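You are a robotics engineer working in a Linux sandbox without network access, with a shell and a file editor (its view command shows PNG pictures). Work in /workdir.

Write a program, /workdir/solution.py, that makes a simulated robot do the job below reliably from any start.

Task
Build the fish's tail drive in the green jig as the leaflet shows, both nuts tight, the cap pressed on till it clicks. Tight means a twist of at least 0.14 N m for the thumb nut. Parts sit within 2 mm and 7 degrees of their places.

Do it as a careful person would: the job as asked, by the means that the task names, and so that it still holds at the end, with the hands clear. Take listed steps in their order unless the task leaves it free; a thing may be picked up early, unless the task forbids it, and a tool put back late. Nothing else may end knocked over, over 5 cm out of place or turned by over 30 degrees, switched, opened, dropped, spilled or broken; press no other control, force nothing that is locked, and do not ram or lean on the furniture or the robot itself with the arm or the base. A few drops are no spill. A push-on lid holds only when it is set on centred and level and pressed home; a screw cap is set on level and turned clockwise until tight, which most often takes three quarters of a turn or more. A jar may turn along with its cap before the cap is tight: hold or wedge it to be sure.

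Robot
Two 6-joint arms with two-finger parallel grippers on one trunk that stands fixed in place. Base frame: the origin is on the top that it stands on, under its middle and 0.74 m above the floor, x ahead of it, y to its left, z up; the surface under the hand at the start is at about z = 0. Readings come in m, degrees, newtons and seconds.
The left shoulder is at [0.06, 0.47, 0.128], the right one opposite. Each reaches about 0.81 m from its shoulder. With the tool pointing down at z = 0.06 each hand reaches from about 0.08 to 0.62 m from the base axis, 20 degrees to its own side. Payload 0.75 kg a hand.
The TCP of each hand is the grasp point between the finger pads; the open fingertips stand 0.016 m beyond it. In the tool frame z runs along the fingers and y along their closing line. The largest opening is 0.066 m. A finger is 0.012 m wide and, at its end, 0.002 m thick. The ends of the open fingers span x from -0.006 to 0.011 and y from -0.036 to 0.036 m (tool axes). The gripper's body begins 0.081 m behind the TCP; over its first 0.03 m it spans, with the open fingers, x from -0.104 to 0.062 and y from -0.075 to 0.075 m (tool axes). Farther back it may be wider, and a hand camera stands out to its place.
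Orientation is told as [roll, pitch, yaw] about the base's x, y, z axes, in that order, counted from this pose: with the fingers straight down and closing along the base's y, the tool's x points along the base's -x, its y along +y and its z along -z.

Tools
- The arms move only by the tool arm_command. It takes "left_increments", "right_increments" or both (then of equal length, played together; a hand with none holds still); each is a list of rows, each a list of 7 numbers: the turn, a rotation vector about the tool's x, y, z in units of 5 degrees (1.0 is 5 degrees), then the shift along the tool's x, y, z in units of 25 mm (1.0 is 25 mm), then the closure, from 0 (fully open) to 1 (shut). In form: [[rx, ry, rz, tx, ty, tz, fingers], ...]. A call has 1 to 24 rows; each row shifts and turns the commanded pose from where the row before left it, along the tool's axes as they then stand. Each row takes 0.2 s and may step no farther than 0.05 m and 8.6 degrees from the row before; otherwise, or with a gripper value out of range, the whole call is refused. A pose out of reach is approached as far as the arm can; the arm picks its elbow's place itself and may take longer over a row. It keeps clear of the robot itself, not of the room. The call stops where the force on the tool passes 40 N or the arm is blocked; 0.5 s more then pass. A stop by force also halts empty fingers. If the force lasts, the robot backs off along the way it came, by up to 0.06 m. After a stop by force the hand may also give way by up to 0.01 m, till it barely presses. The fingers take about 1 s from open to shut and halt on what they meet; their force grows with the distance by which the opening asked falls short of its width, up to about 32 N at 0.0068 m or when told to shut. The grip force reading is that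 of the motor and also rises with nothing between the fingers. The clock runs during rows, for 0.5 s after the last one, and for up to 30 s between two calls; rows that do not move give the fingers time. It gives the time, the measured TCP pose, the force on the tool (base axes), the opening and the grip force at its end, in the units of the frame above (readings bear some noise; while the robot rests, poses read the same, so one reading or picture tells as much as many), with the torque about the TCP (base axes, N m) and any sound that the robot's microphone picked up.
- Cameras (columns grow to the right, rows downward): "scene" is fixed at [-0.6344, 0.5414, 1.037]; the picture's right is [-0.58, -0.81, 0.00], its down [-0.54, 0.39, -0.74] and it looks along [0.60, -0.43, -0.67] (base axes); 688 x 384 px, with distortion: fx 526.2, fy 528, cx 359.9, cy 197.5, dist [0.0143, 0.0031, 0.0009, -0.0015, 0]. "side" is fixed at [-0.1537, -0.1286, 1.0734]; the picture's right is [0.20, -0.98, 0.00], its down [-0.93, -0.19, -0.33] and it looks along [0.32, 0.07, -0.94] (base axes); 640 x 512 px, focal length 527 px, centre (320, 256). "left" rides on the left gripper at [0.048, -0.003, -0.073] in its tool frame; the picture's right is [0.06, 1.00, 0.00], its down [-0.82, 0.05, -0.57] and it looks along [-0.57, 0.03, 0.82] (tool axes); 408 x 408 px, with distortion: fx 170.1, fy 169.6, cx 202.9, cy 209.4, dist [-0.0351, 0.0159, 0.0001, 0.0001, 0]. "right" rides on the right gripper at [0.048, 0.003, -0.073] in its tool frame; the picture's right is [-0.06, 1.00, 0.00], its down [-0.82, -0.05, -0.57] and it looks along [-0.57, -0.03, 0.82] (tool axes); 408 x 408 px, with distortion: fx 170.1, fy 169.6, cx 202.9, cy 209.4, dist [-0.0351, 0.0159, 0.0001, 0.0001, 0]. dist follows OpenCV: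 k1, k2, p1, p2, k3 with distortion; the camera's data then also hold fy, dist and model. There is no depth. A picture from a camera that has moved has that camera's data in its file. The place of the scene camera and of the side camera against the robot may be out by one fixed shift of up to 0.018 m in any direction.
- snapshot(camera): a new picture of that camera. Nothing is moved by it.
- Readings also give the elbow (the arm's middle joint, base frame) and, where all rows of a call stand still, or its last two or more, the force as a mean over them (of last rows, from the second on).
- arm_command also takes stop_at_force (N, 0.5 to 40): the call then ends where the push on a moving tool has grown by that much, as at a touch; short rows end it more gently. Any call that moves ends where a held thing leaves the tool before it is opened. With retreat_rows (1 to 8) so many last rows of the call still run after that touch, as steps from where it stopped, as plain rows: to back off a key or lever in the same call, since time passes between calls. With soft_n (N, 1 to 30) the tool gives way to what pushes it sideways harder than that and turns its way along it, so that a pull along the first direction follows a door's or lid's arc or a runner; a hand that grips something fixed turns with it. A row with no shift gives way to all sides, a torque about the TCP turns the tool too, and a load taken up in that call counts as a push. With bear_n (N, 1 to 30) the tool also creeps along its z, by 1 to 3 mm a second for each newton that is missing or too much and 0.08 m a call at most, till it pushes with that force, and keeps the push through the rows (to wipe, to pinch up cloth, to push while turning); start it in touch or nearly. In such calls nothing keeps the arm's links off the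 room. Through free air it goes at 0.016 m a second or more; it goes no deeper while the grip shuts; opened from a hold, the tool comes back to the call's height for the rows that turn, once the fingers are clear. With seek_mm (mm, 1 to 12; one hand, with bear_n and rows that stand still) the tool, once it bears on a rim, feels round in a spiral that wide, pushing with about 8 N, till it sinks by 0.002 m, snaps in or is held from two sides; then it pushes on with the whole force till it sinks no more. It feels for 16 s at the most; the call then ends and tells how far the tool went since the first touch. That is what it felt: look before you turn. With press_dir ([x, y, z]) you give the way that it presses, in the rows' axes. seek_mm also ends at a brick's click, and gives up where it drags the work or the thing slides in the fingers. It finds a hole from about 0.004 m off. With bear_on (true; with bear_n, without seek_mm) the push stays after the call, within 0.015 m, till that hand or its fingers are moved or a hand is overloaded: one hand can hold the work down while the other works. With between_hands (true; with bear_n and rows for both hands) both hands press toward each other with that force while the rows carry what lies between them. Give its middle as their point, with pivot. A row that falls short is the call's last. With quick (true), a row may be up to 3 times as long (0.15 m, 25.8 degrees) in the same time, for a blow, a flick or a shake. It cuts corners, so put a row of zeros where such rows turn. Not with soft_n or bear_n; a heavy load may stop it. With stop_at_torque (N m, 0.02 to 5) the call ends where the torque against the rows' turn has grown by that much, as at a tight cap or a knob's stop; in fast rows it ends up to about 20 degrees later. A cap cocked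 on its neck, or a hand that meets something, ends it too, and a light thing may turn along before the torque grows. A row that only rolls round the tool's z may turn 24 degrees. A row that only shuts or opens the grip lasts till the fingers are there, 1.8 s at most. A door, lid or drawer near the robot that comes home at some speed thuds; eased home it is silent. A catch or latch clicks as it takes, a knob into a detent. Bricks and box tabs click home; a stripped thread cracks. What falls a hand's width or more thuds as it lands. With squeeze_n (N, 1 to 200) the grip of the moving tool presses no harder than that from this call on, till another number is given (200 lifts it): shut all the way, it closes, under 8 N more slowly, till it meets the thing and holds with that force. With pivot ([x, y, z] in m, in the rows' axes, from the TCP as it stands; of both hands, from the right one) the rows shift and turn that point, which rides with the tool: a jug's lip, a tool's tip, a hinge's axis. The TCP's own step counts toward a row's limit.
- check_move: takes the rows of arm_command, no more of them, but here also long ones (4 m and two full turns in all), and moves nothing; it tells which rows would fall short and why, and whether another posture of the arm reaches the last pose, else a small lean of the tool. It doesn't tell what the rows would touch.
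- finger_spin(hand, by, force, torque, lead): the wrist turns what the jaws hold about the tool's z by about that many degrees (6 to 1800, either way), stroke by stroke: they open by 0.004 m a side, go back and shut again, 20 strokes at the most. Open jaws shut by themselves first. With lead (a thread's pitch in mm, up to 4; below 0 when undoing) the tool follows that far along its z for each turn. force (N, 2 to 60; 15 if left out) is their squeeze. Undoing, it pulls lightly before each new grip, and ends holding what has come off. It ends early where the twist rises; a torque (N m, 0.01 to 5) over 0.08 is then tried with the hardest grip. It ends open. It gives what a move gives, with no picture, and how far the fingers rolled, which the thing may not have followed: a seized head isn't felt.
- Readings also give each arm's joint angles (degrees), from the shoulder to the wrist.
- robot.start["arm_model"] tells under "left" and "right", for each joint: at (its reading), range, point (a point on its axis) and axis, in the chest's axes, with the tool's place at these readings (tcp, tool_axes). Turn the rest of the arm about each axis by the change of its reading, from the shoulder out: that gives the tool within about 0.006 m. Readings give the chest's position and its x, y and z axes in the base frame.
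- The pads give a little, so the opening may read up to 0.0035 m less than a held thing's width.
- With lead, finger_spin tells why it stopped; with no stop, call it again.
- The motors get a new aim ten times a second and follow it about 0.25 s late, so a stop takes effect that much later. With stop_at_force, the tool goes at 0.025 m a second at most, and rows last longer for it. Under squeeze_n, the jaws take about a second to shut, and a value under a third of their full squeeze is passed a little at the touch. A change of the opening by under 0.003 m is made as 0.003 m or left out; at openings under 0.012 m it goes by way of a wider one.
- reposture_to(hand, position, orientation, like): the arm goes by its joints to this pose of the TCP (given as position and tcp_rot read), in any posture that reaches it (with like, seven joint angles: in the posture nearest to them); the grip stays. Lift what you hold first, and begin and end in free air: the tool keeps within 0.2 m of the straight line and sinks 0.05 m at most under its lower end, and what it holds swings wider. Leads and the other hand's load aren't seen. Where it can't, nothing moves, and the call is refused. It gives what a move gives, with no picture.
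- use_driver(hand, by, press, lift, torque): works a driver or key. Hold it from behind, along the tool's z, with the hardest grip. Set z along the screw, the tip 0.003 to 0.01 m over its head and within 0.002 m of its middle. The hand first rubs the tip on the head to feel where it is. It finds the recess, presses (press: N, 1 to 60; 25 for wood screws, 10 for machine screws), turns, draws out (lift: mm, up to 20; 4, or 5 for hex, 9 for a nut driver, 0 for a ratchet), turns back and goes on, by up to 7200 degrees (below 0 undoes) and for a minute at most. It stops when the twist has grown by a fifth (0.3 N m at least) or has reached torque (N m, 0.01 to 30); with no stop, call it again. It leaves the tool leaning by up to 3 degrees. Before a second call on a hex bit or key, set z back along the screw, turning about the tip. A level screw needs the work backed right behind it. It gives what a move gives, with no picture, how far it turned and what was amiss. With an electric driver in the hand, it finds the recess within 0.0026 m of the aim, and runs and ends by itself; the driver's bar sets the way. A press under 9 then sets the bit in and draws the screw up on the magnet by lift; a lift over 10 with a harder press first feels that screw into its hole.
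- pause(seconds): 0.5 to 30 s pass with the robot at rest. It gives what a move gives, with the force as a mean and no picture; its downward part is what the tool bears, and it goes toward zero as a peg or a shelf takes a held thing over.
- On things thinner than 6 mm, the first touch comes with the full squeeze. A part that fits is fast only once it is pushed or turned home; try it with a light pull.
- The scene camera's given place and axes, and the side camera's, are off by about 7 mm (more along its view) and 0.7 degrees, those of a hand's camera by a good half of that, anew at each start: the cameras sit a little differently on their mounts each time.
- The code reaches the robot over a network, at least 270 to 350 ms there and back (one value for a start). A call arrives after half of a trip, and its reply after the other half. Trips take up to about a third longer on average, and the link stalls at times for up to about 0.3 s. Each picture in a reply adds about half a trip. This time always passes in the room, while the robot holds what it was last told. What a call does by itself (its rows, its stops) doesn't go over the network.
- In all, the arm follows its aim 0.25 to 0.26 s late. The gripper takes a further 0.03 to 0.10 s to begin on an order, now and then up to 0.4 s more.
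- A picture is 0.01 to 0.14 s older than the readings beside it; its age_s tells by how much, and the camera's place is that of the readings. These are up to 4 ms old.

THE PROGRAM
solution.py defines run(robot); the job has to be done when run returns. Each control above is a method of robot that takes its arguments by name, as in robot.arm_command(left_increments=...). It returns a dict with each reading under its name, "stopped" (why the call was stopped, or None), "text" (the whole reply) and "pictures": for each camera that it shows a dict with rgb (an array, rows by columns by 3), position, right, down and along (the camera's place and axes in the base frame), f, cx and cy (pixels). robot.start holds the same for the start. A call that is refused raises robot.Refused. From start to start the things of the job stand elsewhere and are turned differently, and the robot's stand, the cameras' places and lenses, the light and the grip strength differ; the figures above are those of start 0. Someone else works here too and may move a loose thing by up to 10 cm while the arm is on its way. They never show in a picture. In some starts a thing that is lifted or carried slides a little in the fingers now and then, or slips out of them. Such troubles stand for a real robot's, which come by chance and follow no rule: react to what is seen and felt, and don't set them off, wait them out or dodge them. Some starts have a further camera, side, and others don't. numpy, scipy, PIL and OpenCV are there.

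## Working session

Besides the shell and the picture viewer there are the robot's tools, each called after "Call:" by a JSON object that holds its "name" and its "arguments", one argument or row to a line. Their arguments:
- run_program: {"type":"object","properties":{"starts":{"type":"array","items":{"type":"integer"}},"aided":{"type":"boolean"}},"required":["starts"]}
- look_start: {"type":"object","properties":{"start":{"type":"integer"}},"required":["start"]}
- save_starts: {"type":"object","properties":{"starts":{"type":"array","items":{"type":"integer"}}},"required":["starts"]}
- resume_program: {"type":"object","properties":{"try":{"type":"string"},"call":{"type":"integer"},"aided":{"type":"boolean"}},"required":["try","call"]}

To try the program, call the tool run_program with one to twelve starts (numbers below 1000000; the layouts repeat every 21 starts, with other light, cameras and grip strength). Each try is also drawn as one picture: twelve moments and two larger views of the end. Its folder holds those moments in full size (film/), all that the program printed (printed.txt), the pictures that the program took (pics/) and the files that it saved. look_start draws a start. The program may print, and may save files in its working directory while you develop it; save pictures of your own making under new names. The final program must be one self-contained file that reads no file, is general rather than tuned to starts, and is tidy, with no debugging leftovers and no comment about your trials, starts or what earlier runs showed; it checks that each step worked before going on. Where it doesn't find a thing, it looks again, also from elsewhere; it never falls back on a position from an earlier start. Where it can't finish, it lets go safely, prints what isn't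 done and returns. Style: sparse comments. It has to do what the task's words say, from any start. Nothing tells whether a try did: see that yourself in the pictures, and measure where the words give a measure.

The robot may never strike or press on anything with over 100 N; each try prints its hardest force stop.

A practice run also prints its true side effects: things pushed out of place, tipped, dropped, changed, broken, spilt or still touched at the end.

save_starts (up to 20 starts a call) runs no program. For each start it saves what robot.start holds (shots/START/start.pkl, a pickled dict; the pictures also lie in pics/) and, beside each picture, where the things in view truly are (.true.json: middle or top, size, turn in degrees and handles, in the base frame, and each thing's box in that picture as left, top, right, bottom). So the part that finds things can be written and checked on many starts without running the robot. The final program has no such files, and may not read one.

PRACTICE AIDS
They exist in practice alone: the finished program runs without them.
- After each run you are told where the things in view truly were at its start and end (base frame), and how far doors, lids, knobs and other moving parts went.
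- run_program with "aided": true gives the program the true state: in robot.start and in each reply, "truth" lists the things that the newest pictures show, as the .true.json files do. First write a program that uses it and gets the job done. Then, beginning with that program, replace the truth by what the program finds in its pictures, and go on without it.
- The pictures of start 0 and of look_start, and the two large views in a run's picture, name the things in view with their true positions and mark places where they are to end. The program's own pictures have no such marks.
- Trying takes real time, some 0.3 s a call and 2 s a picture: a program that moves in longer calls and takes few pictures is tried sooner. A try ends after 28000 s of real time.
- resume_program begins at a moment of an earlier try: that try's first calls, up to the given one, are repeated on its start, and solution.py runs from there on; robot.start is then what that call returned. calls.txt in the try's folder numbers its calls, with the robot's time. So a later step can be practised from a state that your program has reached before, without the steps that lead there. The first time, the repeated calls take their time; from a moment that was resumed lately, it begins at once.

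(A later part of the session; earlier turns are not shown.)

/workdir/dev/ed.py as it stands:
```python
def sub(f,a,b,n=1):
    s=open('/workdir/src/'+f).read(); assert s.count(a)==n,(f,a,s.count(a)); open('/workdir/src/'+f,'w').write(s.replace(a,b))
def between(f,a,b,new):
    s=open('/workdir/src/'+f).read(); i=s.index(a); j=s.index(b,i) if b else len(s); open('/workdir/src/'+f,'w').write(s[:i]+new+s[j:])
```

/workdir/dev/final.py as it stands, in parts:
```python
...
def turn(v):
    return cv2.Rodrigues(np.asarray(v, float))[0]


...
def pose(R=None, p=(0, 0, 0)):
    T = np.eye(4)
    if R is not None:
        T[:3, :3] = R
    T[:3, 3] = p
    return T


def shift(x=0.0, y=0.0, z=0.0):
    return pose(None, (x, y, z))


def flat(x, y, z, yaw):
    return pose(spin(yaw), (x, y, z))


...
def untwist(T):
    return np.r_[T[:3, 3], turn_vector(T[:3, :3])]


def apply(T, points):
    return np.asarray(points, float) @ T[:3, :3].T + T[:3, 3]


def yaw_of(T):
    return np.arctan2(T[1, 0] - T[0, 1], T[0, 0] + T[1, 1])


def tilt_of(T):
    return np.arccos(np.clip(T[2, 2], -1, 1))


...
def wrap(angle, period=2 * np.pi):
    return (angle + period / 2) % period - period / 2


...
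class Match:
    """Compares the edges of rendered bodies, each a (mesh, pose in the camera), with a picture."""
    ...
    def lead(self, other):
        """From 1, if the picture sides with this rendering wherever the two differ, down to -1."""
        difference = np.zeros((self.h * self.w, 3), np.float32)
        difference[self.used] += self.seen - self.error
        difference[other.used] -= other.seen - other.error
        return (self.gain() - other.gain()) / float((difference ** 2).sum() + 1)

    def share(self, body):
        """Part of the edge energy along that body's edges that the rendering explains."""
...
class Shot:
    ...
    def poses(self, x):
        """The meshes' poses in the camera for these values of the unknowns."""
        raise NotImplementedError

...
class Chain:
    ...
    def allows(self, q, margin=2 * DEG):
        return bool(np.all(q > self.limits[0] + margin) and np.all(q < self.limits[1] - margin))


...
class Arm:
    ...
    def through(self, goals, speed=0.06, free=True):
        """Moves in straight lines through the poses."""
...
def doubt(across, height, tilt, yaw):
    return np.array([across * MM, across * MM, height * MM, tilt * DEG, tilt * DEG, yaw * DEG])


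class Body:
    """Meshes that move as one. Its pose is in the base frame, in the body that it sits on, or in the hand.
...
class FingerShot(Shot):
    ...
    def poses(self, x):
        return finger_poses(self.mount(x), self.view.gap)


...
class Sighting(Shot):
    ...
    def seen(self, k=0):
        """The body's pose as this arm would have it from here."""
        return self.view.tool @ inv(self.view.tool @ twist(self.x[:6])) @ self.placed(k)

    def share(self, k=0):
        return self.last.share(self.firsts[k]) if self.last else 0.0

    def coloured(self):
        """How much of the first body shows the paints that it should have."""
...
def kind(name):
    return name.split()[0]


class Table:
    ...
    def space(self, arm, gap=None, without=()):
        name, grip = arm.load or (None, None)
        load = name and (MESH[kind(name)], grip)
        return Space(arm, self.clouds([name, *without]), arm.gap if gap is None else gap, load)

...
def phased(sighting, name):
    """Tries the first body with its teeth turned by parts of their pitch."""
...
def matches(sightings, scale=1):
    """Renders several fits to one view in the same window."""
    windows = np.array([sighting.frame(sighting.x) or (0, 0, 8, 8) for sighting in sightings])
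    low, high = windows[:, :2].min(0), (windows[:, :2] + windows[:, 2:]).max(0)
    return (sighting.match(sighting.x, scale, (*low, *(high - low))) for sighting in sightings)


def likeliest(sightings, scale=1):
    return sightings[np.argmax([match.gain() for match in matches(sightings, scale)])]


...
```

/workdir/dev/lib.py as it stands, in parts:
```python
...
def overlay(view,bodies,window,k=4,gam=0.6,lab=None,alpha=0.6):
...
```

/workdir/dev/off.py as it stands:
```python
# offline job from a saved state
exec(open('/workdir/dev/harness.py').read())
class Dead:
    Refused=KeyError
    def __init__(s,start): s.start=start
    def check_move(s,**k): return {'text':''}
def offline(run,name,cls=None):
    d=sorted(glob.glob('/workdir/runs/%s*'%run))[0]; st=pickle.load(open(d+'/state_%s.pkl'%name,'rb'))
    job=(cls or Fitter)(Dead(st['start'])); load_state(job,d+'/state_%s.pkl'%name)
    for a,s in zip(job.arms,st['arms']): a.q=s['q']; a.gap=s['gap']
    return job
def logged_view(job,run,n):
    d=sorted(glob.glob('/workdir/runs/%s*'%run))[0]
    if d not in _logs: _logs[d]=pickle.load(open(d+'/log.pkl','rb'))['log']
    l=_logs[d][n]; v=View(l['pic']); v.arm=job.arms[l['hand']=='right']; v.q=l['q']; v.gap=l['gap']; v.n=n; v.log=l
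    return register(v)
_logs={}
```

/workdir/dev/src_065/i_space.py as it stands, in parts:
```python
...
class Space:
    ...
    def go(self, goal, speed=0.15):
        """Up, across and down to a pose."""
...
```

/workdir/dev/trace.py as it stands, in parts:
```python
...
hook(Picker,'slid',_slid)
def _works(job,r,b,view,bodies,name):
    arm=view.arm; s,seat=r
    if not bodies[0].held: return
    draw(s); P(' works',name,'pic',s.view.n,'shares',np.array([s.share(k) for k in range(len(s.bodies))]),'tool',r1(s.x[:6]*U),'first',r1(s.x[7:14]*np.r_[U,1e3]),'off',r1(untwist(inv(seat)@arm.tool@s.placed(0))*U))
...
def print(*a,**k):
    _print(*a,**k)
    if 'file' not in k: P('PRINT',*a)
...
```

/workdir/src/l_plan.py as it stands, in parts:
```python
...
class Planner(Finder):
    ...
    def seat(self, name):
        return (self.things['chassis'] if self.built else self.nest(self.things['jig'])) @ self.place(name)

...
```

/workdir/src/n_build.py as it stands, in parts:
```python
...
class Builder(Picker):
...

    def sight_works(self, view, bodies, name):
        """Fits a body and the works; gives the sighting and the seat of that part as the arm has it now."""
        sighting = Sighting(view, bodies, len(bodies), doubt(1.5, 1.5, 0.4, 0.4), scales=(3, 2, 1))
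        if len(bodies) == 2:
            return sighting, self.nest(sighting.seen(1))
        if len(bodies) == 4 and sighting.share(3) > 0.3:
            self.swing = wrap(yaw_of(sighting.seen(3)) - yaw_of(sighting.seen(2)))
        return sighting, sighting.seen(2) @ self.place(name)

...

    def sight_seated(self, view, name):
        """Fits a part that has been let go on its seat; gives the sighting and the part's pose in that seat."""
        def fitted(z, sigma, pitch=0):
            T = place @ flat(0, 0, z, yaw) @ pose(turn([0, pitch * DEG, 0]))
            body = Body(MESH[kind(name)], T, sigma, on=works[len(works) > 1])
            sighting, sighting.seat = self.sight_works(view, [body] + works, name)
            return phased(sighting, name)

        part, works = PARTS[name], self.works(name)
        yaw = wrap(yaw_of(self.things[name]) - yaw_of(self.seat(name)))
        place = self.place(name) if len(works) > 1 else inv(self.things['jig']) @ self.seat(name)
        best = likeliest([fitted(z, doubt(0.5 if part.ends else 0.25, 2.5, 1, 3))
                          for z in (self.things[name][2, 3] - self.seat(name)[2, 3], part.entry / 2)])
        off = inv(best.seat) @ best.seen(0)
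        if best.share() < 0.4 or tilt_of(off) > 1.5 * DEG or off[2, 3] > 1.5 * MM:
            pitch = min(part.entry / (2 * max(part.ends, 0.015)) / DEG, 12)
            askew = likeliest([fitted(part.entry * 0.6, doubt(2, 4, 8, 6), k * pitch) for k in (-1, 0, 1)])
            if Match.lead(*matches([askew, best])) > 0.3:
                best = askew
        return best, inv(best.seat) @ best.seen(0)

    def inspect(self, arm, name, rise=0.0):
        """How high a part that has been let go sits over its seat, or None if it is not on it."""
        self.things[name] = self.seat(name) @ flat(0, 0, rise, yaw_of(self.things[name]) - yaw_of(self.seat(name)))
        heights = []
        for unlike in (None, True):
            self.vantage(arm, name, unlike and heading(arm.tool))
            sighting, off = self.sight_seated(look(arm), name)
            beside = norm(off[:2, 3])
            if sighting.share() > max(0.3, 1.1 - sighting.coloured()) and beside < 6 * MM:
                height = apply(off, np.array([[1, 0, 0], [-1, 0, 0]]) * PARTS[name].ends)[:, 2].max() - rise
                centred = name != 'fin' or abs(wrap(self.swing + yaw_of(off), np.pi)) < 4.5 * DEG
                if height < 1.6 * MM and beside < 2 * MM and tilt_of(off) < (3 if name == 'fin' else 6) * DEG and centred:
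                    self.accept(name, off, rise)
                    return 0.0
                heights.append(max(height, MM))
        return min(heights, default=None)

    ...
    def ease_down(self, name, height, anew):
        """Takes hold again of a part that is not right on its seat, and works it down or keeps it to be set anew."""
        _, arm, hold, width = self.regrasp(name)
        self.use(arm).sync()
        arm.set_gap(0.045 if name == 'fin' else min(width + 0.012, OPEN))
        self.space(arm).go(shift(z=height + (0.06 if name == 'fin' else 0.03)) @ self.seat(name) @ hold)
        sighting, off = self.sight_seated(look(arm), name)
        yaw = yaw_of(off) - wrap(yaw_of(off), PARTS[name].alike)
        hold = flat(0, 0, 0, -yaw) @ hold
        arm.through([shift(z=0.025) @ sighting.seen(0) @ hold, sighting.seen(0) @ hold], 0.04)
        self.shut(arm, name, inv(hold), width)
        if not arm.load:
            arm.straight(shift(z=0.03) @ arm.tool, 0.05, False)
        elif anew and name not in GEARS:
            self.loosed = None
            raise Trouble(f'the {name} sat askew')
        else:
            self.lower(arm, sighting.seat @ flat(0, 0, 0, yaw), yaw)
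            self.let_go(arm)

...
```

View /workdir/v/a.jpg

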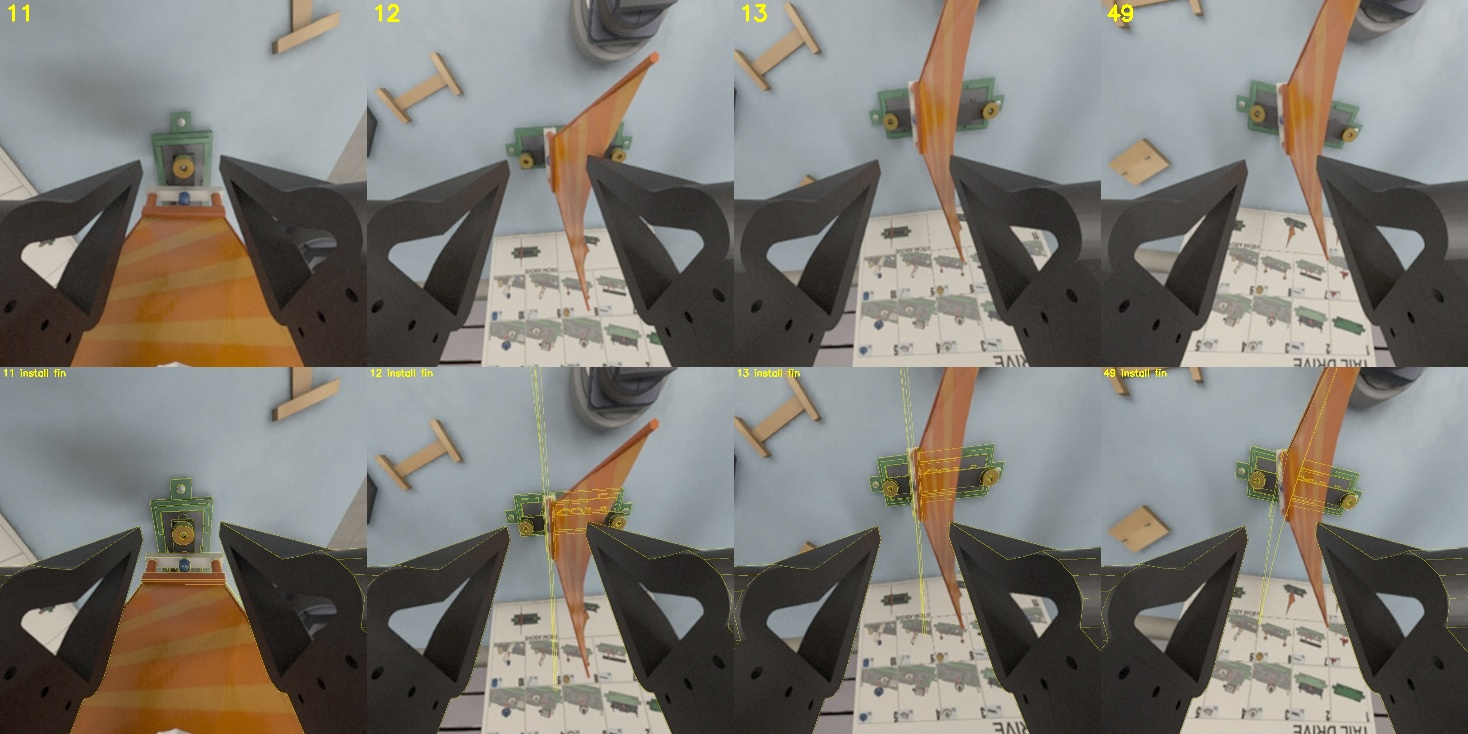

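```bash
cd /workdir; export OMP_NUM_THREADS=1 OPENBLAS_NUM_THREADS=1; cat > /tmp/e.py <<'EOF'
exec(open('/workdir/dev/ed.py').read())
between('n_build.py','    def sight_seated(self, view, name):','    def inspect(self','''    def sight_seated(self, view, name):
        """Fits a part that has been let go on its seat; gives the sighting and the part's pose in that seat."""
        def fitted(z, sigma, roll=0, pitch=0):
            T = place @ flat(0, 0, z, yaw) @ pose(turn([roll * DEG, pitch * DEG, 0]))
            body = Body(MESH[kind(name)], T, sigma, on=works[len(works) > 1])
            sighting, sighting.seat = self.sight_works(view, [body] + works, name, (9, 5) * bool(roll))
            return phased(sighting, name)

        part, works = PARTS[name], self.works(name)
        yaw = wrap(yaw_of(self.things[name]) - yaw_of(self.seat(name)))
        place = self.place(name) if len(works) > 1 else inv(self.things['jig']) @ self.seat(name)
        best = likeliest([fitted(z, doubt(0.5 if part.ends else 0.25, 2.5, 1, 3))
                          for z in (self.things[name][2, 3] - self.seat(name)[2, 3], part.entry / 2)])
        off = inv(best.seat) @ best.seen(0)
        if best.share() < 0.4 or tilt_of(off) > 1.5 * DEG or off[2, 3] > 1.5 * MM or name == 'fin':
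            pitch = min(part.entry / (2 * max(part.ends, 0.015)) / DEG, 12)
            others = [fitted(part.entry * 0.6, doubt(2, 4, 8, 6), 0, k * pitch) for k in (-1, 0, 1)]
            # The tall fin can tip the shaft over as far as its play allows.
            others += [fitted(MM, doubt(3, 2, 8, 8), roll) for roll in (-11, -5, 5, 11) * (name == 'fin')]
            askew = likeliest(others)
            if Match.lead(*matches([askew, best])) > 0.3:
                best = askew
        return best, inv(best.seat) @ best.seen(0)

''')
sub('n_build.py','''    def sight_works(self, view, bodies, name):
''','''    def sight_works(self, view, bodies, name, scales=()):
''')
sub('n_build.py','doubt(1.5, 1.5, 0.4, 0.4), scales=(3, 2, 1))','doubt(1.5, 1.5, 0.4, 0.4), scales=(*scales, 3, 2, 1))')
EOF
python /tmp/e.py; sed -i 's/def _works(job,r,b,view,bodies,name):/def _works(job,r,b,view,bodies,name,scales=()):/' dev/trace.py
cat > /tmp/t.py <<'EOF'
exec(open('/workdir/dev/off.py').read())
import time
job=offline('067_start267','pressed')
for n in (11,12,13,15,16,47,48,49,52):
    v=logged_view(job,'068',n); job.swing=0 if n<40 else -12*DEG; job.things['fin']=job.seat('fin'); t=time.time()
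    s,off=job.sight_seated(v,'fin')
    tr=[x for x in v.log['truth'] if 'fin' in x['name'] and x['centre'][2]>.1][0]
    print(n,'share %.2f col %.2f'%(s.share(),s.coloured()),np.round(untwist(off)*U,1),'swing %.1f'%(job.swing/DEG),np.round(apply(s.seen(0),MESH['fin'].middle)*1e3),tr['centre'],tr['tilt'],tr['yaw'],'%.1fs'%(time.time()-t))
    cv2.imwrite('/tmp/o%d.jpg'%n,overlay(v,list(zip(s.meshes,s.poses(s.x))),(0,0,408,408),1,0.7,str(n),0.45))
cv2.imwrite('/workdir/v/a.jpg',np.hstack([cv2.imread('/tmp/o%d.jpg'%n) for n in (12,13,48,49)]))
EOF
python /tmp/t.py
```

```text
11 share 0.79 col 0.99 [ 0.9  0.3  2.1 -7.   0.5 -0.5] swing -2.7 [170. -71. 138.] [0.17, -0.066, 0.137] 12 89.0 41.0s
12 share 0.55 col 0.87 [ -2.    0.4   0.3 -11.5  -1.    2. ] swing -1.8 [165. -65. 135.] [0.164, -0.065, 0.137] 12 88.0 14.0s
13 share 0.73 col 0.93 [ -1.2   0.3  -0.1 -11.7   0.5   1.6] swing -1.1 [168. -65. 135.] [0.164, -0.065, 0.137] 12 88.0 17.3s
15 share 0.60 col 0.87 [ -1.    1.   -0.8 -12.1   0.2  -2.1] swing -0.6 [167. -64. 134.] [0.165, -0.064, 0.136] 13 90.0 12.1s
16 share 0.72 col 0.94 [ -1.5   0.5  -0.4 -12.2   1.3   0.9] swing 2.4 [168. -64. 135.] [0.165, -0.064, 0.136] 13 90.0 17.4s
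47 share 0.77 col 0.96 [  0.8   0.4   0.7 -14.   -3.5  19.1] swing -9.9 [163. -63. 136.] [0.161, -0.062, 0.136] 14 105.0 26.7s
48 share -0.01 col 0.44 [-0.1  0.2  0.4  0.4 -0.5 -0.2] swing -12.0 [167. -83. 137.] [0.16, -0.064, 0.136] 13 105.0 12.3s
49 share 0.49 col 0.59 [-3.6 -5.9  0.8  4.4  1.3 -3. ] swing -12.0 [164. -94. 137.] [0.16, -0.064, 0.136] 13 105.0 15.9s
52 share 0.55 col 0.57 [-4.5 -6.   1.9  4.   3.3 -1.6] swing -12.0 [166. -94. 138.] [0.159, -0.065, 0.136] 13 105.0 16.6s
```

```bash
cd /workdir; export OMP_NUM_THREADS=1 OPENBLAS_NUM_THREADS=1; grep -h "seated fin" runs/06[2-5]*/trace.txt | cut -c1-200; sed -i 's/else -12\*DEG/else 15*DEG/; s/for n in (11,12,13,15,16,47,48,49,52)/for n in (47,48,49,52)/' /tmp/t.py; python /tmp/t.py
```

```text
[844]  seated fin pic 126 shares [0.84 0.74 0.84 0.  ] tool [ 0.6 -0.1  0.4  0.2 -0.4 -0.1] col 1.00 off [ 0.5 -0.3 -2.5 -0.3 -0.1 -0.1] TRUTH [166.  16.] yaw 1 tilt 0 z [ 55. 220.]
[770]  seated fin pic 108 shares [0.81 0.7  0.84 0.92] tool [ 0.7 -0.1  0.9 -0.   0.1 -0. ] col 0.99 off [-0.8 -0.2 -2.2 -1.1 -0.2 -0.5] TRUTH [136. -16.] yaw 1 tilt 0 z [ 55. 220.]
[720]  seated fin pic 112 shares [0.82 0.74 0.84 0.  ] tool [-0.2 -0.5  0.3 -0.2 -0.   0. ] col 0.98 off [-0.3 -0.3 -1.9 -0.  -0.2 -0.5] TRUTH [164. -85.] yaw -1 tilt 0 z [ 55. 220.]
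[695]  seated fin pic 103 shares [0.86 0.75 0.87 0.  ] tool [-0.5 -0.2  0.6  0.1  0.1 -0. ] col 0.99 off [-0.1 -0.1 -2.7 -0.6 -0.2 -0.7] TRUTH [165. -84.] yaw -3 tilt 0 z [ 55. 220.]
[778]  seated fin pic 118 shares [0.59 0.74 0.91 0.  ] tool [-0.6  0.2  0.   0.  -0.   0. ] col 0.79 off [-0.3 -0.1 -0.3 -0.9  0.  -1.7] TRUTH [165. -84.] yaw -1 tilt 0 z [ 55. 220.]
[690]  seated fin pic 103 shares [0.82 0.71 0.82 0.9 ] tool [ 0.2 -0.8 -0.1 -0.2 -0.3 -0.1] col 1.00 off [-0.8 -0.2 -2.2 -0.8  0.1 -0.2] TRUTH [164.  16.] yaw 3 tilt 0 z [ 55. 220.]
[829]  seated fin pic 119 shares [0.85 0.74 0.87 0.  ] tool [-0.5 -0.6 -0.1 -0.5 -0.1 -0.1] col 0.99 off [ 0.1 -0.3 -1.3 -0.6  0.3 -1.4] TRUTH [165. -83.] yaw 6 tilt 0 z [ 55. 220.]
[716]  seated fin pic 108 shares [0.84 0.7  0.84 0.  ] tool [ 0.6  0.7  0.1  0.3 -0.3 -0. ] col 1.00 off [ 0.5 -0.5 -2.4 -0.5 -0.6 -0.2] TRUTH [166. -34.] yaw 2 tilt 0 z [ 55. 220.]
[705]  seated fin pic 106 shares [0.65 0.68 0.82 0.  ] tool [-0.1 -0.4  0.8 -0.1 -0.2 -0.2] col 0.70 off [ 1.4 -0.5  4.5 -0.8 -0.6  6.2] TRUTH [165.  15.] yaw 0 tilt 0 z [ 55. 220.]
[706]  seated fin pic 107 shares [0.65 0.67 0.84 0.  ] tool [-0.9 -0.6  0.  -0.1 -0.1 -0.2] col 0.70 off [ 1.7 -0.6  5.7 -0.6 -0.8  6.3] TRUTH [165.  15.] yaw 0 tilt 0 z [ 55. 220.]
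[711]  seated fin pic 108 shares [0.72 0.79 0.76 0.8 ] tool [ 0.3 -0.7  0.8  0.1 -0.2  0.1] col 0.57 off [-0.  -0.   0.7  0.3 -0.6 -0.2] TRUTH [165.  15.] yaw 0 tilt 0 z [ 55. 220.]
[724]  seated fin pic 110 shares [0.62 0.67 0.8  0.78] tool [-0.3 -0.6  1.1 -0.1 -0.1 -0.2] col 0.70 off [ 0.9 -0.7  4.   1.   0.6  6. ] TRUTH [164.  15.] yaw 0 tilt 0 z [ 55. 220.]
[725]  seated fin pic 111 shares [0.63 0.71 0.85 0.  ] tool [-0.5 -0.7  0.6 -0.2 -0.2 -0.1] col 0.74 off [-0.5 -0.3 -0.8 -0.3  0.3  1.4] TRUTH [164.  15.] yaw 0 tilt 0 z [ 55. 220.]
[727]  seated fin pic 107 shares [0.83 0.7  0.86 0.  ] tool [ 0.4 -1.3  0.1 -0.5 -0.2 -0.1] col 0.99 off [ 0.  -0.5 -2.  -0.1 -0.1 -0.4] TRUTH [165. -85.] yaw 2 tilt 0 z [ 55. 220.]
[864]  seated fin pic 120 shares [0.74 0.7  0.77 0.9 ] tool [ 0.1  1.2 -0.1  0.7 -0.2 -0. ] col 0.97 off [ 0.8 -0.4  0.6 -0.9 -0.4 -0.9] TRUTH [116.  17.] yaw 0 tilt 0 z [ 55. 220.]
[745]  seated fin pic 120 shares [0.71 0.73 0.83 0.95] tool [-0.1  0.9  0.4  0.3 -0.1  0.1] col 0.95 off [ 0.7 -0.2  0.3 -0.7 -0.5 -0.5] TRUTH [166. -33.] yaw 4 tilt 0 z [ 55. 220.]
[715]  seated fin pic 104 shares [0.85 0.7  0.87 0.  ] tool [ 0.9 -0.2  1.  -0.2 -0.4 -0.1] col 1.00 off [-0.3 -0.2 -3.3 -0.9 -0.1 -0.6] TRUTH [136. -16.] yaw 3 tilt 0 z [ 55. 220.]
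[764]  seated fin pic 104 shares [0.84 0.7  0.84 0.  ] tool [-0.6 -0.5 -0.1 -0.1 -0.4 -0.2] col 0.99 off [-0.8 -0.1 -1.9 -0.1  0.2 -0.2] TRUTH [164.  15.] yaw -3 tilt 0 z [ 55. 220.]
47 share 0.77 col 0.98 [ 0.4  2.8  0.5 -9.6 -4.4 -5.1] swing 14.8 [159. -67. 136.] [0.161, -0.062, 0.136] 14 105.0 34.0s
48 share 0.52 col 0.67 [  9.1   2.2  -1.7 -12.   -3.8   1.7] swing 14.5 [167. -62. 133.] [0.16, -0.064, 0.136] 13 105.0 15.2s
49 share 0.67 col 0.90 [  1.   -1.    1.8 -12.9  -0.7   0.1] swing 15.0 [164. -65. 136.] [0.16, -0.064, 0.136] 13 105.0 12.6s
52 share 0.77 col 0.93 [ -0.9   0.5   0.9 -12.4   0.5   2.4] swing 14.8 [163. -64. 136.] [0.159, -0.065, 0.136] 13 105.0 13.9s
```

```bash
cd /workdir; export OMP_NUM_THREADS=1 OPENBLAS_NUM_THREADS=1; cat > /tmp/e.py <<'EOF'
exec(open('/workdir/dev/ed.py').read())
sub('n_build.py','''        if best.share() < 0.4 or tilt_of(off) > 1.5 * DEG or off[2, 3] > 1.5 * MM or name == 'fin':
''','''        if best.share() < 0.4 or tilt_of(off) > 1.5 * DEG or off[2, 3] > 1.5 * MM \\
                or name == 'fin' and best.coloured() < 0.85:
''')
sub('n_build.py','''        arm.through([shift(z=0.025) @ sighting.seen(0) @ hold, sighting.seen(0) @ hold], 0.04)
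''','''        arm.through([sighting.seen(0) @ shift(z=z) @ hold for z in (over - 0.005, 0)], 0.04)
''')
sub('n_build.py','''        self.space(arm).go(shift(z=height + (0.06 if name == 'fin' else 0.03)) @ self.seat(name) @ hold)
''','''        over = 0.06 if name == 'fin' else 0.03
        self.space(arm).go(shift(z=height + over) @ self.seat(name) @ hold)
''')
EOF
python /tmp/e.py; cat src/i_space.py | sed -n 1,144p
```

```text
# ---------------------------------------------------------------- free space

FLOOR = 0.068
# Rails, hand camera, rear bracket and wrist, as corners in the tool frame.
HAND = [(-32, -77, -112, 32, 77, -79), (25, -15, -100, 63, 15, -62), (-106, -28, -170, -20, 28, -92),
        (-35, -35, -230, 35, 35, -110)]
FINGER = [(-4.5, 0, 8, 10, 5, 16), (-8, 0, -2, 12, 9.5, 8), (-13, 0, -16, 15, 16, -2), (-21, 0, -38, 19, 26, -16),
          (-26, 4, -84, 28, 26, -38)]


def box_distance(points, low, high):
    outside = np.maximum(np.maximum(low[:, None] - points, points - high[:, None]), 0)
    return np.sqrt((outside ** 2).sum(2).min()) if len(points) else 1.0


def line_distance(points, a, b):
    along = np.clip((points - a) @ (b - a) / ((b - a) @ (b - a)), 0, 1)
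    return np.sqrt(((points - a - along[:, None] * (b - a)) ** 2).sum(1).min())


class Space:
    """Clearance of one arm, with its jaws at some gap and what they hold, from a cloud of obstacles."""

    def __init__(self, arm, clouds, gap, load=None):
        self.arm, self.load = arm, load
        other = arm.rig.other(arm)
        T, _, joints = other.chain.links(other.q)
        limbs = [np.linspace(a, b, 12) for a, b in zip(joints[1:], [*joints[2:], T[:3, 3]])]
        self.limbs = np.concatenate(limbs)
        self.points = np.concatenate(clouds)
        off_base = np.linalg.norm(self.points[:, :2] - arm.chain.base[:2], axis=1) > 0.08
        self.tall = self.points[(self.points[:, 2] > 0.08) & off_base]
        fingers = np.array(FINGER) * MM + np.array([0, 1, 0, 0, 1, 0]) * gap / 2
        boxes = np.concatenate([np.array(HAND) * MM, fingers, fingers[:, [0, 4, 2, 3, 1, 5]] * [1, -1, 1, 1, -1, 1]])
        self.low, self.high = boxes[:, :3], boxes[:, 3:]

    def alone(self):
        """The same with empty jaws, once the other arm is out of the way."""
        self.limbs, self.load = self.limbs[:1], None
        return self

    def clearance(self, q):
        T, _, joints = self.arm.chain.links(q + self.arm.errors[:6])
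        local = apply(inv(T), self.points)
        near = local[(np.abs(local[:, :2]) < 0.16).all(1) & (local[:, 2] < 0.06)]
        gaps = [box_distance(near, self.low, self.high),
                box_distance(apply(inv(T), self.limbs), self.low, self.high) - 0.11,
                line_distance(self.tall, joints[1], joints[2]) - 0.055,
                line_distance(self.tall, joints[2], joints[4]) - 0.035]
        if self.load:
            mesh, grip = self.load
            gaps.append(box_distance(apply(inv(grip), local), mesh.low[None], mesh.high[None]))
        return min(gaps)

    def lowest(self, T):
        ends = [apply(T, [[0, 0.04, TIP], [0, -0.04, TIP]])]
        if self.load:
            ends.append(apply(T @ self.load[1], self.load[0].points))
        return np.concatenate(ends)[:, 2].min()

    def passable(self, q0, q1, margin, floor):
        count = int(np.abs((q1 - q0) * [0.5, 0.5, 0.4, 0.2, 0.2, 0.12]).sum() / 0.015) + 1
        parts = (np.arange(count) + 1) / count
        return all(self.clearance(q) > margin and self.lowest(self.arm.true(q)) > floor
                   for q in (q0 + (q1 - q0) * part for part in parts[np.argsort(parts * 7.3 % 1)]))

    def route(self, q0, q1, margin=0.02):
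        """Joint readings that lead from q0 to q1 round the obstacles, or None."""
        margin = min(margin, 0.85 * self.clearance(q0), 0.85 * self.clearance(q1))
        floor = min(FLOOR, *(self.lowest(self.arm.true(q)) for q in (q0, q1))) - 0.006
        if self.passable(q0, q1, margin, floor):
            return [q1]
        weight = np.array([0.5, 0.4, 0.3, 0.2, 0.2, 0.06])
        random = np.random.default_rng(0)
        trees = [([q0], [-1]), ([q1], [-1])]
        for attempt in range(700):
            q = self.waypoint(q0, q1, random, min(1.0, 0.25 + attempt / 150))
            if q is None or self.clearance(q) < margin:
                continue
            joined = []
            for nodes, parents in trees:
                order = np.argsort([norm((q - node) * weight) for node in nodes])
                parent = next((k for k in order[:3] if self.passable(nodes[k], q, margin, floor)), None)
                if parent is not None:
                    nodes.append(q)
                    parents.append(parent)
                    joined.append(len(nodes) - 1)
            if len(joined) == 2:
                halves = []
                for (nodes, parents), k in zip(trees, joined):
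                    halves.append([])
                    while k >= 0:
                        halves[-1].append(nodes[k])
                        k = parents[k]
                return self.shortened(halves[0][::-1] + halves[1][1:], margin, floor)
        return None

    def waypoint(self, q0, q1, random, stray):
        part = random.choice([0.0, 1.0, random.random(), random.random()])
        q = q0 + (q1 - q0) * part
        q[5] += random.normal() * stray
        T = self.arm.true(q)
        place = T[:3, 3] + np.r_[random.normal(size=2) * 0.1 * stray, random.random() * 0.25 * stray ** 0.5]
        q = self.arm.joints(pointing_down(place, heading(T)), q)
        return q if q is not None and place[2] < 0.32 and q[2] > 0.2 and q[4] > 0.3 else None

    def shortened(self, path, margin, floor):
        kept = [0]
        while kept[-1] < len(path) - 1:
            kept.append(next(k for k in range(len(path) - 1, kept[-1], -1)
                             if k == kept[-1] + 1 or self.passable(path[kept[-1]], path[k], margin, floor)))
        return [path[k] for k in kept[1:]]

    def above(self, T):
        """That pose, lifted to the height for travel."""
        options = [shift(z=max(FLOOR - self.lowest(T), 0) + rise) @ T for rise in np.arange(0, 0.1, 0.01)]
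        readings = [self.arm.joints(option) for option in options]
        gaps = np.array([-1 if q is None else min(self.clearance(q), 0.022) for q in readings])
        return options[np.argmax(gaps > gaps.max() - 0.002)]

    def rise(self):
        arm = self.arm
        over = self.above(arm.tool)
        if over[2, 3] > arm.tool[2, 3] + 0.008:
            arm.straight(over)
        arm.sync()

    def go(self, goal, speed=0.15):
        """Up, across and down to a pose."""
        arm = self.arm
        over = self.above(goal)
        q1 = arm.joints(over)
        if q1 is None:
            raise Trouble(f'out of the {arm.hand} arm\'s reach')
        self.rise()
        path = self.route(arm.q, q1)
        if path is None:
            raise Trouble(f'no way for the {arm.hand} arm')
        for q in path:
            arm.follow([q], speed)
        if over[2, 3] > goal[2, 3] + MM:
            arm.straight(goal)
```

Call:
{"name": "resume_program", "arguments": {
  "try": "067_start267",
  "call": 652,
  "aided": true
}}

```text
start 267: the program ran to its end; ended at 1757 s after 117 calls; force stops 0; side effects: none; picture: runs/069_start267/film.png
truly, at the start (base frame, m): drive chassis middle [0.173, 0.26, 0.024], turned 105.0 degrees; drive motor middle [0.24, -0.059, 0.008], turned -85.0 degrees; crown gear middle [0.106, 0.126, 0.008], turned 156.0 degrees; middle gear middle [0.049, 0.09, 0.008], turned -156.0 degrees; sector gear middle [0.315, -0.115, 0.017], turned 40.0 degrees; gear bridge middle [0.065, -0.27, 0.015], turned -71.0 degrees; fin arm middle [0.316, 0.022, 0.011], turned -148.0 degrees; tail fin middle [0.314, -0.432, 0.017], turned 28.0 degrees; thumb nut middle [0.186, -0.195, 0.008], turned 21.0 degrees; thumb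 nut middle [0.318, -0.217, 0.008], turned 78.0 degrees; shaft cap middle [0.411, -0.366, 0.007], turned 89.0 degrees; leaflet middle [0.49, -0.037, 0.133], turned -87.0 degrees; fin stand middle [0.317, -0.355, 0.012], turned -50.0 degrees; bridge rest middle [0.066, -0.272, 0.006], turned -71.0 degrees
truly, at the end (base frame, m): drive chassis middle [0.165, -0.05, 0.034], turned -90.0 degrees; drive motor middle [0.165, -0.009, 0.022], turned -90.0 degrees; crown gear middle [0.165, -0.037, 0.022], turned 146.0 degrees; middle gear middle [0.165, -0.057, 0.03], turned -167.0 degrees; gear bridge middle [0.165, -0.049, 0.042], turned -91.0 degrees; fin arm middle [0.165, -0.084, 0.058], turned 90.0 degrees; tail fin middle [0.165, -0.085, 0.137], turned 90.0 degrees; thumb nut middle [0.165, 0.021, 0.053], turned 22.0 degrees; shaft cap middle [0.165, -0.084, 0.062], turned 142.0 degrees; fin stand middle [0.319, -0.355, 0.012], turned -50.0 degrees; bridge rest middle [0.066, -0.272, 0.006], turned -71.0 degrees
finished
```

```bash
cd /workdir; cut -c1-220 runs/069_start267/trace.txt | tail -n +8
```

```text
[670]  loose fin pic 4 share 0.47 moved [-0.9  0.2  0.4 -0.1  0.3  0. ] [ 264.6 -365.2   12.7] yaw -51.3 tilt 87.8 TRUTH [ 315. -431.] yaw 112 tilt 86 z [-12.  48.]
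[672]  loose fin pic 5 share 0.47 moved [-0.6  0.   0.6  0.2  0.3  0.1] [ 265.4 -365.4   12.8] yaw -51.6 tilt 87.7 TRUTH [ 315. -431.] yaw 111 tilt 86 z [-12.  48.]
[676]  held fin pic 6 share 0.51 change [-0.9 -1.4  2.2 -0.   1.7 -1.5 -0.4] gap 10.4 TRUTH [ 318. -434.] yaw 114 tilt 87 z [13. 70.]
[681]   OFFER [0. 0.]
[682]  works fin pic 7 shares [0.68 0.52 0.75 0.  ] tool [-3.1 -1.5  0.1  0.2  0.2 -0.3] first [-0.1  0.3  0.1 -0.2 -0.4 -0.6 -0.8] off [-3.5 -2.2 20.5 -0.2 -0.5  0. ]
[683]    offset [ 1.4 17.3] xy [-0.   1.3] F [-0.8  1.2  0.7]
[685]    offset [ 2.4 15.5] xy [-1.6 -1.6] F [-1.5 -1.9 -0.7]
[687]    offset [ 1.1 16.2] xy [-0.2 -0.9] F [-0.4  0.5 -1.8]
[689]  works fin pic 8 shares [0.62 0.39 0.27 0.47] tool [-3.  -1.5  0.4  0.7 -0.2  0.2] first [ 0.   0.1 -0.3 -0.8 -0.3 -0.4 -1. ] off [ 0.1  0.2 10.2 -1.2  0.6  0.6]
[689]    offset [ 0.6 10.6] xy [-0.   0.2] F [ 0.8  0.8 -2.3]
[691]  works fin pic 9 shares [0.63 0.47 0.29 0.82] tool [-0.1 -0.7 -0.7  0.7 -0.2 -0.1] first [ 0.1 -0.2 -0.4 -0.8 -0.  -0.1 -0.7] off [-0.8  0.8  5.3 -1.3 -0.3  1.1]
[691]    offset [1.7 5.5] xy [-0.9  0.7] F [-1.2  0.1 -2.2]
[691]    WIGGLE
[694]  works fin pic 10 shares [0.27 0.34 0.46 0.  ] tool [-2.3 -2.7  0.   0.4 -0.2 -0.2] first [ 0.3  1.1 -0.9  0.6 -0.4 -1.6  0.6] off [ 0.2  2.2 -0.6  0.9 -0.6 -1.5]
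[694]    offset [ 3.1 -0.2] xy [0.2 2.2] F [-0.8 -1.   3.1]
[694]   LET GO swing 2.4
[696]    ?? MOVED fin [177. -73. 137.] [170. -66. 137.] tilt 12
[702]  seated fin pic 11 shares [0.81 0.74 0.84 0.93] tool [ 0.2 -0.7  0.3 -0.2 -0.1 -0.1] col 0.99 off [ 0.9  0.5  0.1 -9.2  3.9  1.1] TRUTH [170. -66.] yaw 181 tilt 12 z [ 50. 224.]
[706]    ?? MOVED fin [170. -66. 137.] [158. -66. 137.] tilt 12
[707]  seated fin pic 12 shares [0.59 0.78 0.89 0.  ] tool [-0.  -1.1 -0.1 -0.3 -0.2 -0. ] col 0.95 off [ -0.8  -0.   -1.7 -11.1  -0.8   2.7] TRUTH [158. -66.] yaw 180 tilt 12 z [ 47. 226.]
[707]  CHECK fin 0.001 TRUTH [158. -66.] yaw 180 tilt 12 z [ 47. 226.]
[707]   EASE DOWN
[711]  seated fin pic 13 shares [0.77 0.79 0.8  0.  ] tool [ 0.6 -0.8 -0.  -0.1 -0.2  0.1] col 0.98 off [  1.2   1.2  -4.  -11.2  -4.1   1.8] TRUTH [158. -66.] yaw 179 tilt 12 z [ 47. 226.]
[713]    ?? MOVED cap [165. -84.  62.] [163. -81.  62.] tilt 7
[716]  works fin pic 14 shares [0.67 0.77 0.77 0.68] tool [ 0.6 -0.5  0.  -0.2 -0.3  0. ] first [-0.6 -0.6 -0.  -0.2  0.3 -0.2 -0.7] off [-1.1 -0.  -2.2 -0.4  0.3 -1. ]
[716]    offset [ 1.3 -1.9] xy [-1.1 -0. ] F [1.7 6.  1.9]
[716]   LET GO swing -0.2
[717]    ?? MOVED cap [163. -81.  62.] [165. -84.  62.] tilt 0
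[724]  seated fin pic 15 shares [0.87 0.74 0.88 0.  ] tool [ 0.5 -0.2  0.5  0.  -0.3 -0. ] col 0.98 off [-0.4 -0.3 -2.  -0.6 -0.1 -0.7] TRUTH [164. -84.] yaw 179 tilt 0 z [ 55. 220.]
[724]  CHECK fin 0.0 TRUTH [164. -84.] yaw 179 tilt 0 z [ 55. 220.]
[724] STATE fin call 724 t=1602
[724]   EASE DOWN
[729]  seated fin pic 16 shares [0.79 0.81 0.81 0.75] tool [ 0.4 -0.6  0.5 -0.2 -0.2  0. ] col 0.58 off [-0.8 -0.2 -0.6  0.1  0.  -0.1] TRUTH [164. -84.] yaw 179 tilt 0 z [ 55. 220.]
[734]  works fin pic 17 shares [0.63 0.81 0.79 0.69] tool [ 0.8 -0.5  0.3 -0.1 -0.4  0.1] first [ 0.1 -0.3  0.1 -0.2  0.  -0.3  0.1] off [-0.6 -0.9  0.9 -0.2 -0.1 -0.1]
[734]    offset [1.1 1. ] xy [-0.6 -0.9] F [0.9 3.9 1.4]
[735] turned -0.02 [-1.5 -4.2 -3.5]
[738] ==== install fin t=1648 cpu 82 mem 280
[743]  seated fin pic 18 shares [0.61 0.82 0.77 0.84] tool [ 0.3 -0.3  1.1 -0.1 -0.2 -0.2] col 0.94 off [-0.1 -0.6 -1.4 -0.1 -0.7 -1.6] TRUTH [165. -85.] yaw 191 tilt 0 z [ 55. 220.]
[748]  seated fin pic 19 shares [0.51 0.83 0.91 0.  ] tool [-0.5  0.5  0.6 -0.   0.2  0.1] col 0.70 off [ 0.2 -0.2 -0.   0.6 -0.4  0.7] TRUTH [165. -85.] yaw 191 tilt 0 z [ 55. 220.]
[748]  CHECK fin 0.001 TRUTH [165. -85.] yaw 191 tilt 0 z [ 55. 220.]
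[748]   EASE DOWN
[754]  seated fin pic 20 shares [0.82 0.83 0.77 0.86] tool [ 0.3 -0.7  0.5 -0.1 -0.2  0.1] col 0.59 off [-0.5 -0.3 -2.1  0.1  0.5 -0.1] TRUTH [165. -85.] yaw 191 tilt 0 z [ 55. 220.]
[759]  works fin pic 21 shares [0.64 0.8  0.76 0.91] tool [ 0.6 -0.3  0.2 -0.1 -0.4 -0. ] first [-0.1 -0.4 -0.  -0.2  0.  -0.4  0.5] off [-0.7 -1.  -1.  -0.5  0.  -0.3]
[759]    offset [ 1.4 -1. ] xy [-0.5 -1.2] F [ 1.2  3.4 -0.6]
[759]   LET GO swing 12.0
[768]  seated fin pic 22 shares [0.85 0.74 0.89 0.  ] tool [ 0.3 -0.2  0.6 -0.  -0.3 -0. ] col 0.98 off [ 0.1 -0.7 -2.1 -0.6 -0.5 -0.2] TRUTH [165. -85.] yaw 180 tilt 0 z [ 55. 220.]
[768]  CHECK fin 0.0 TRUTH [165. -85.] yaw 180 tilt 0 z [ 55. 220.]
[768] STATE fin call 768 t=1747
[768] END ok
```

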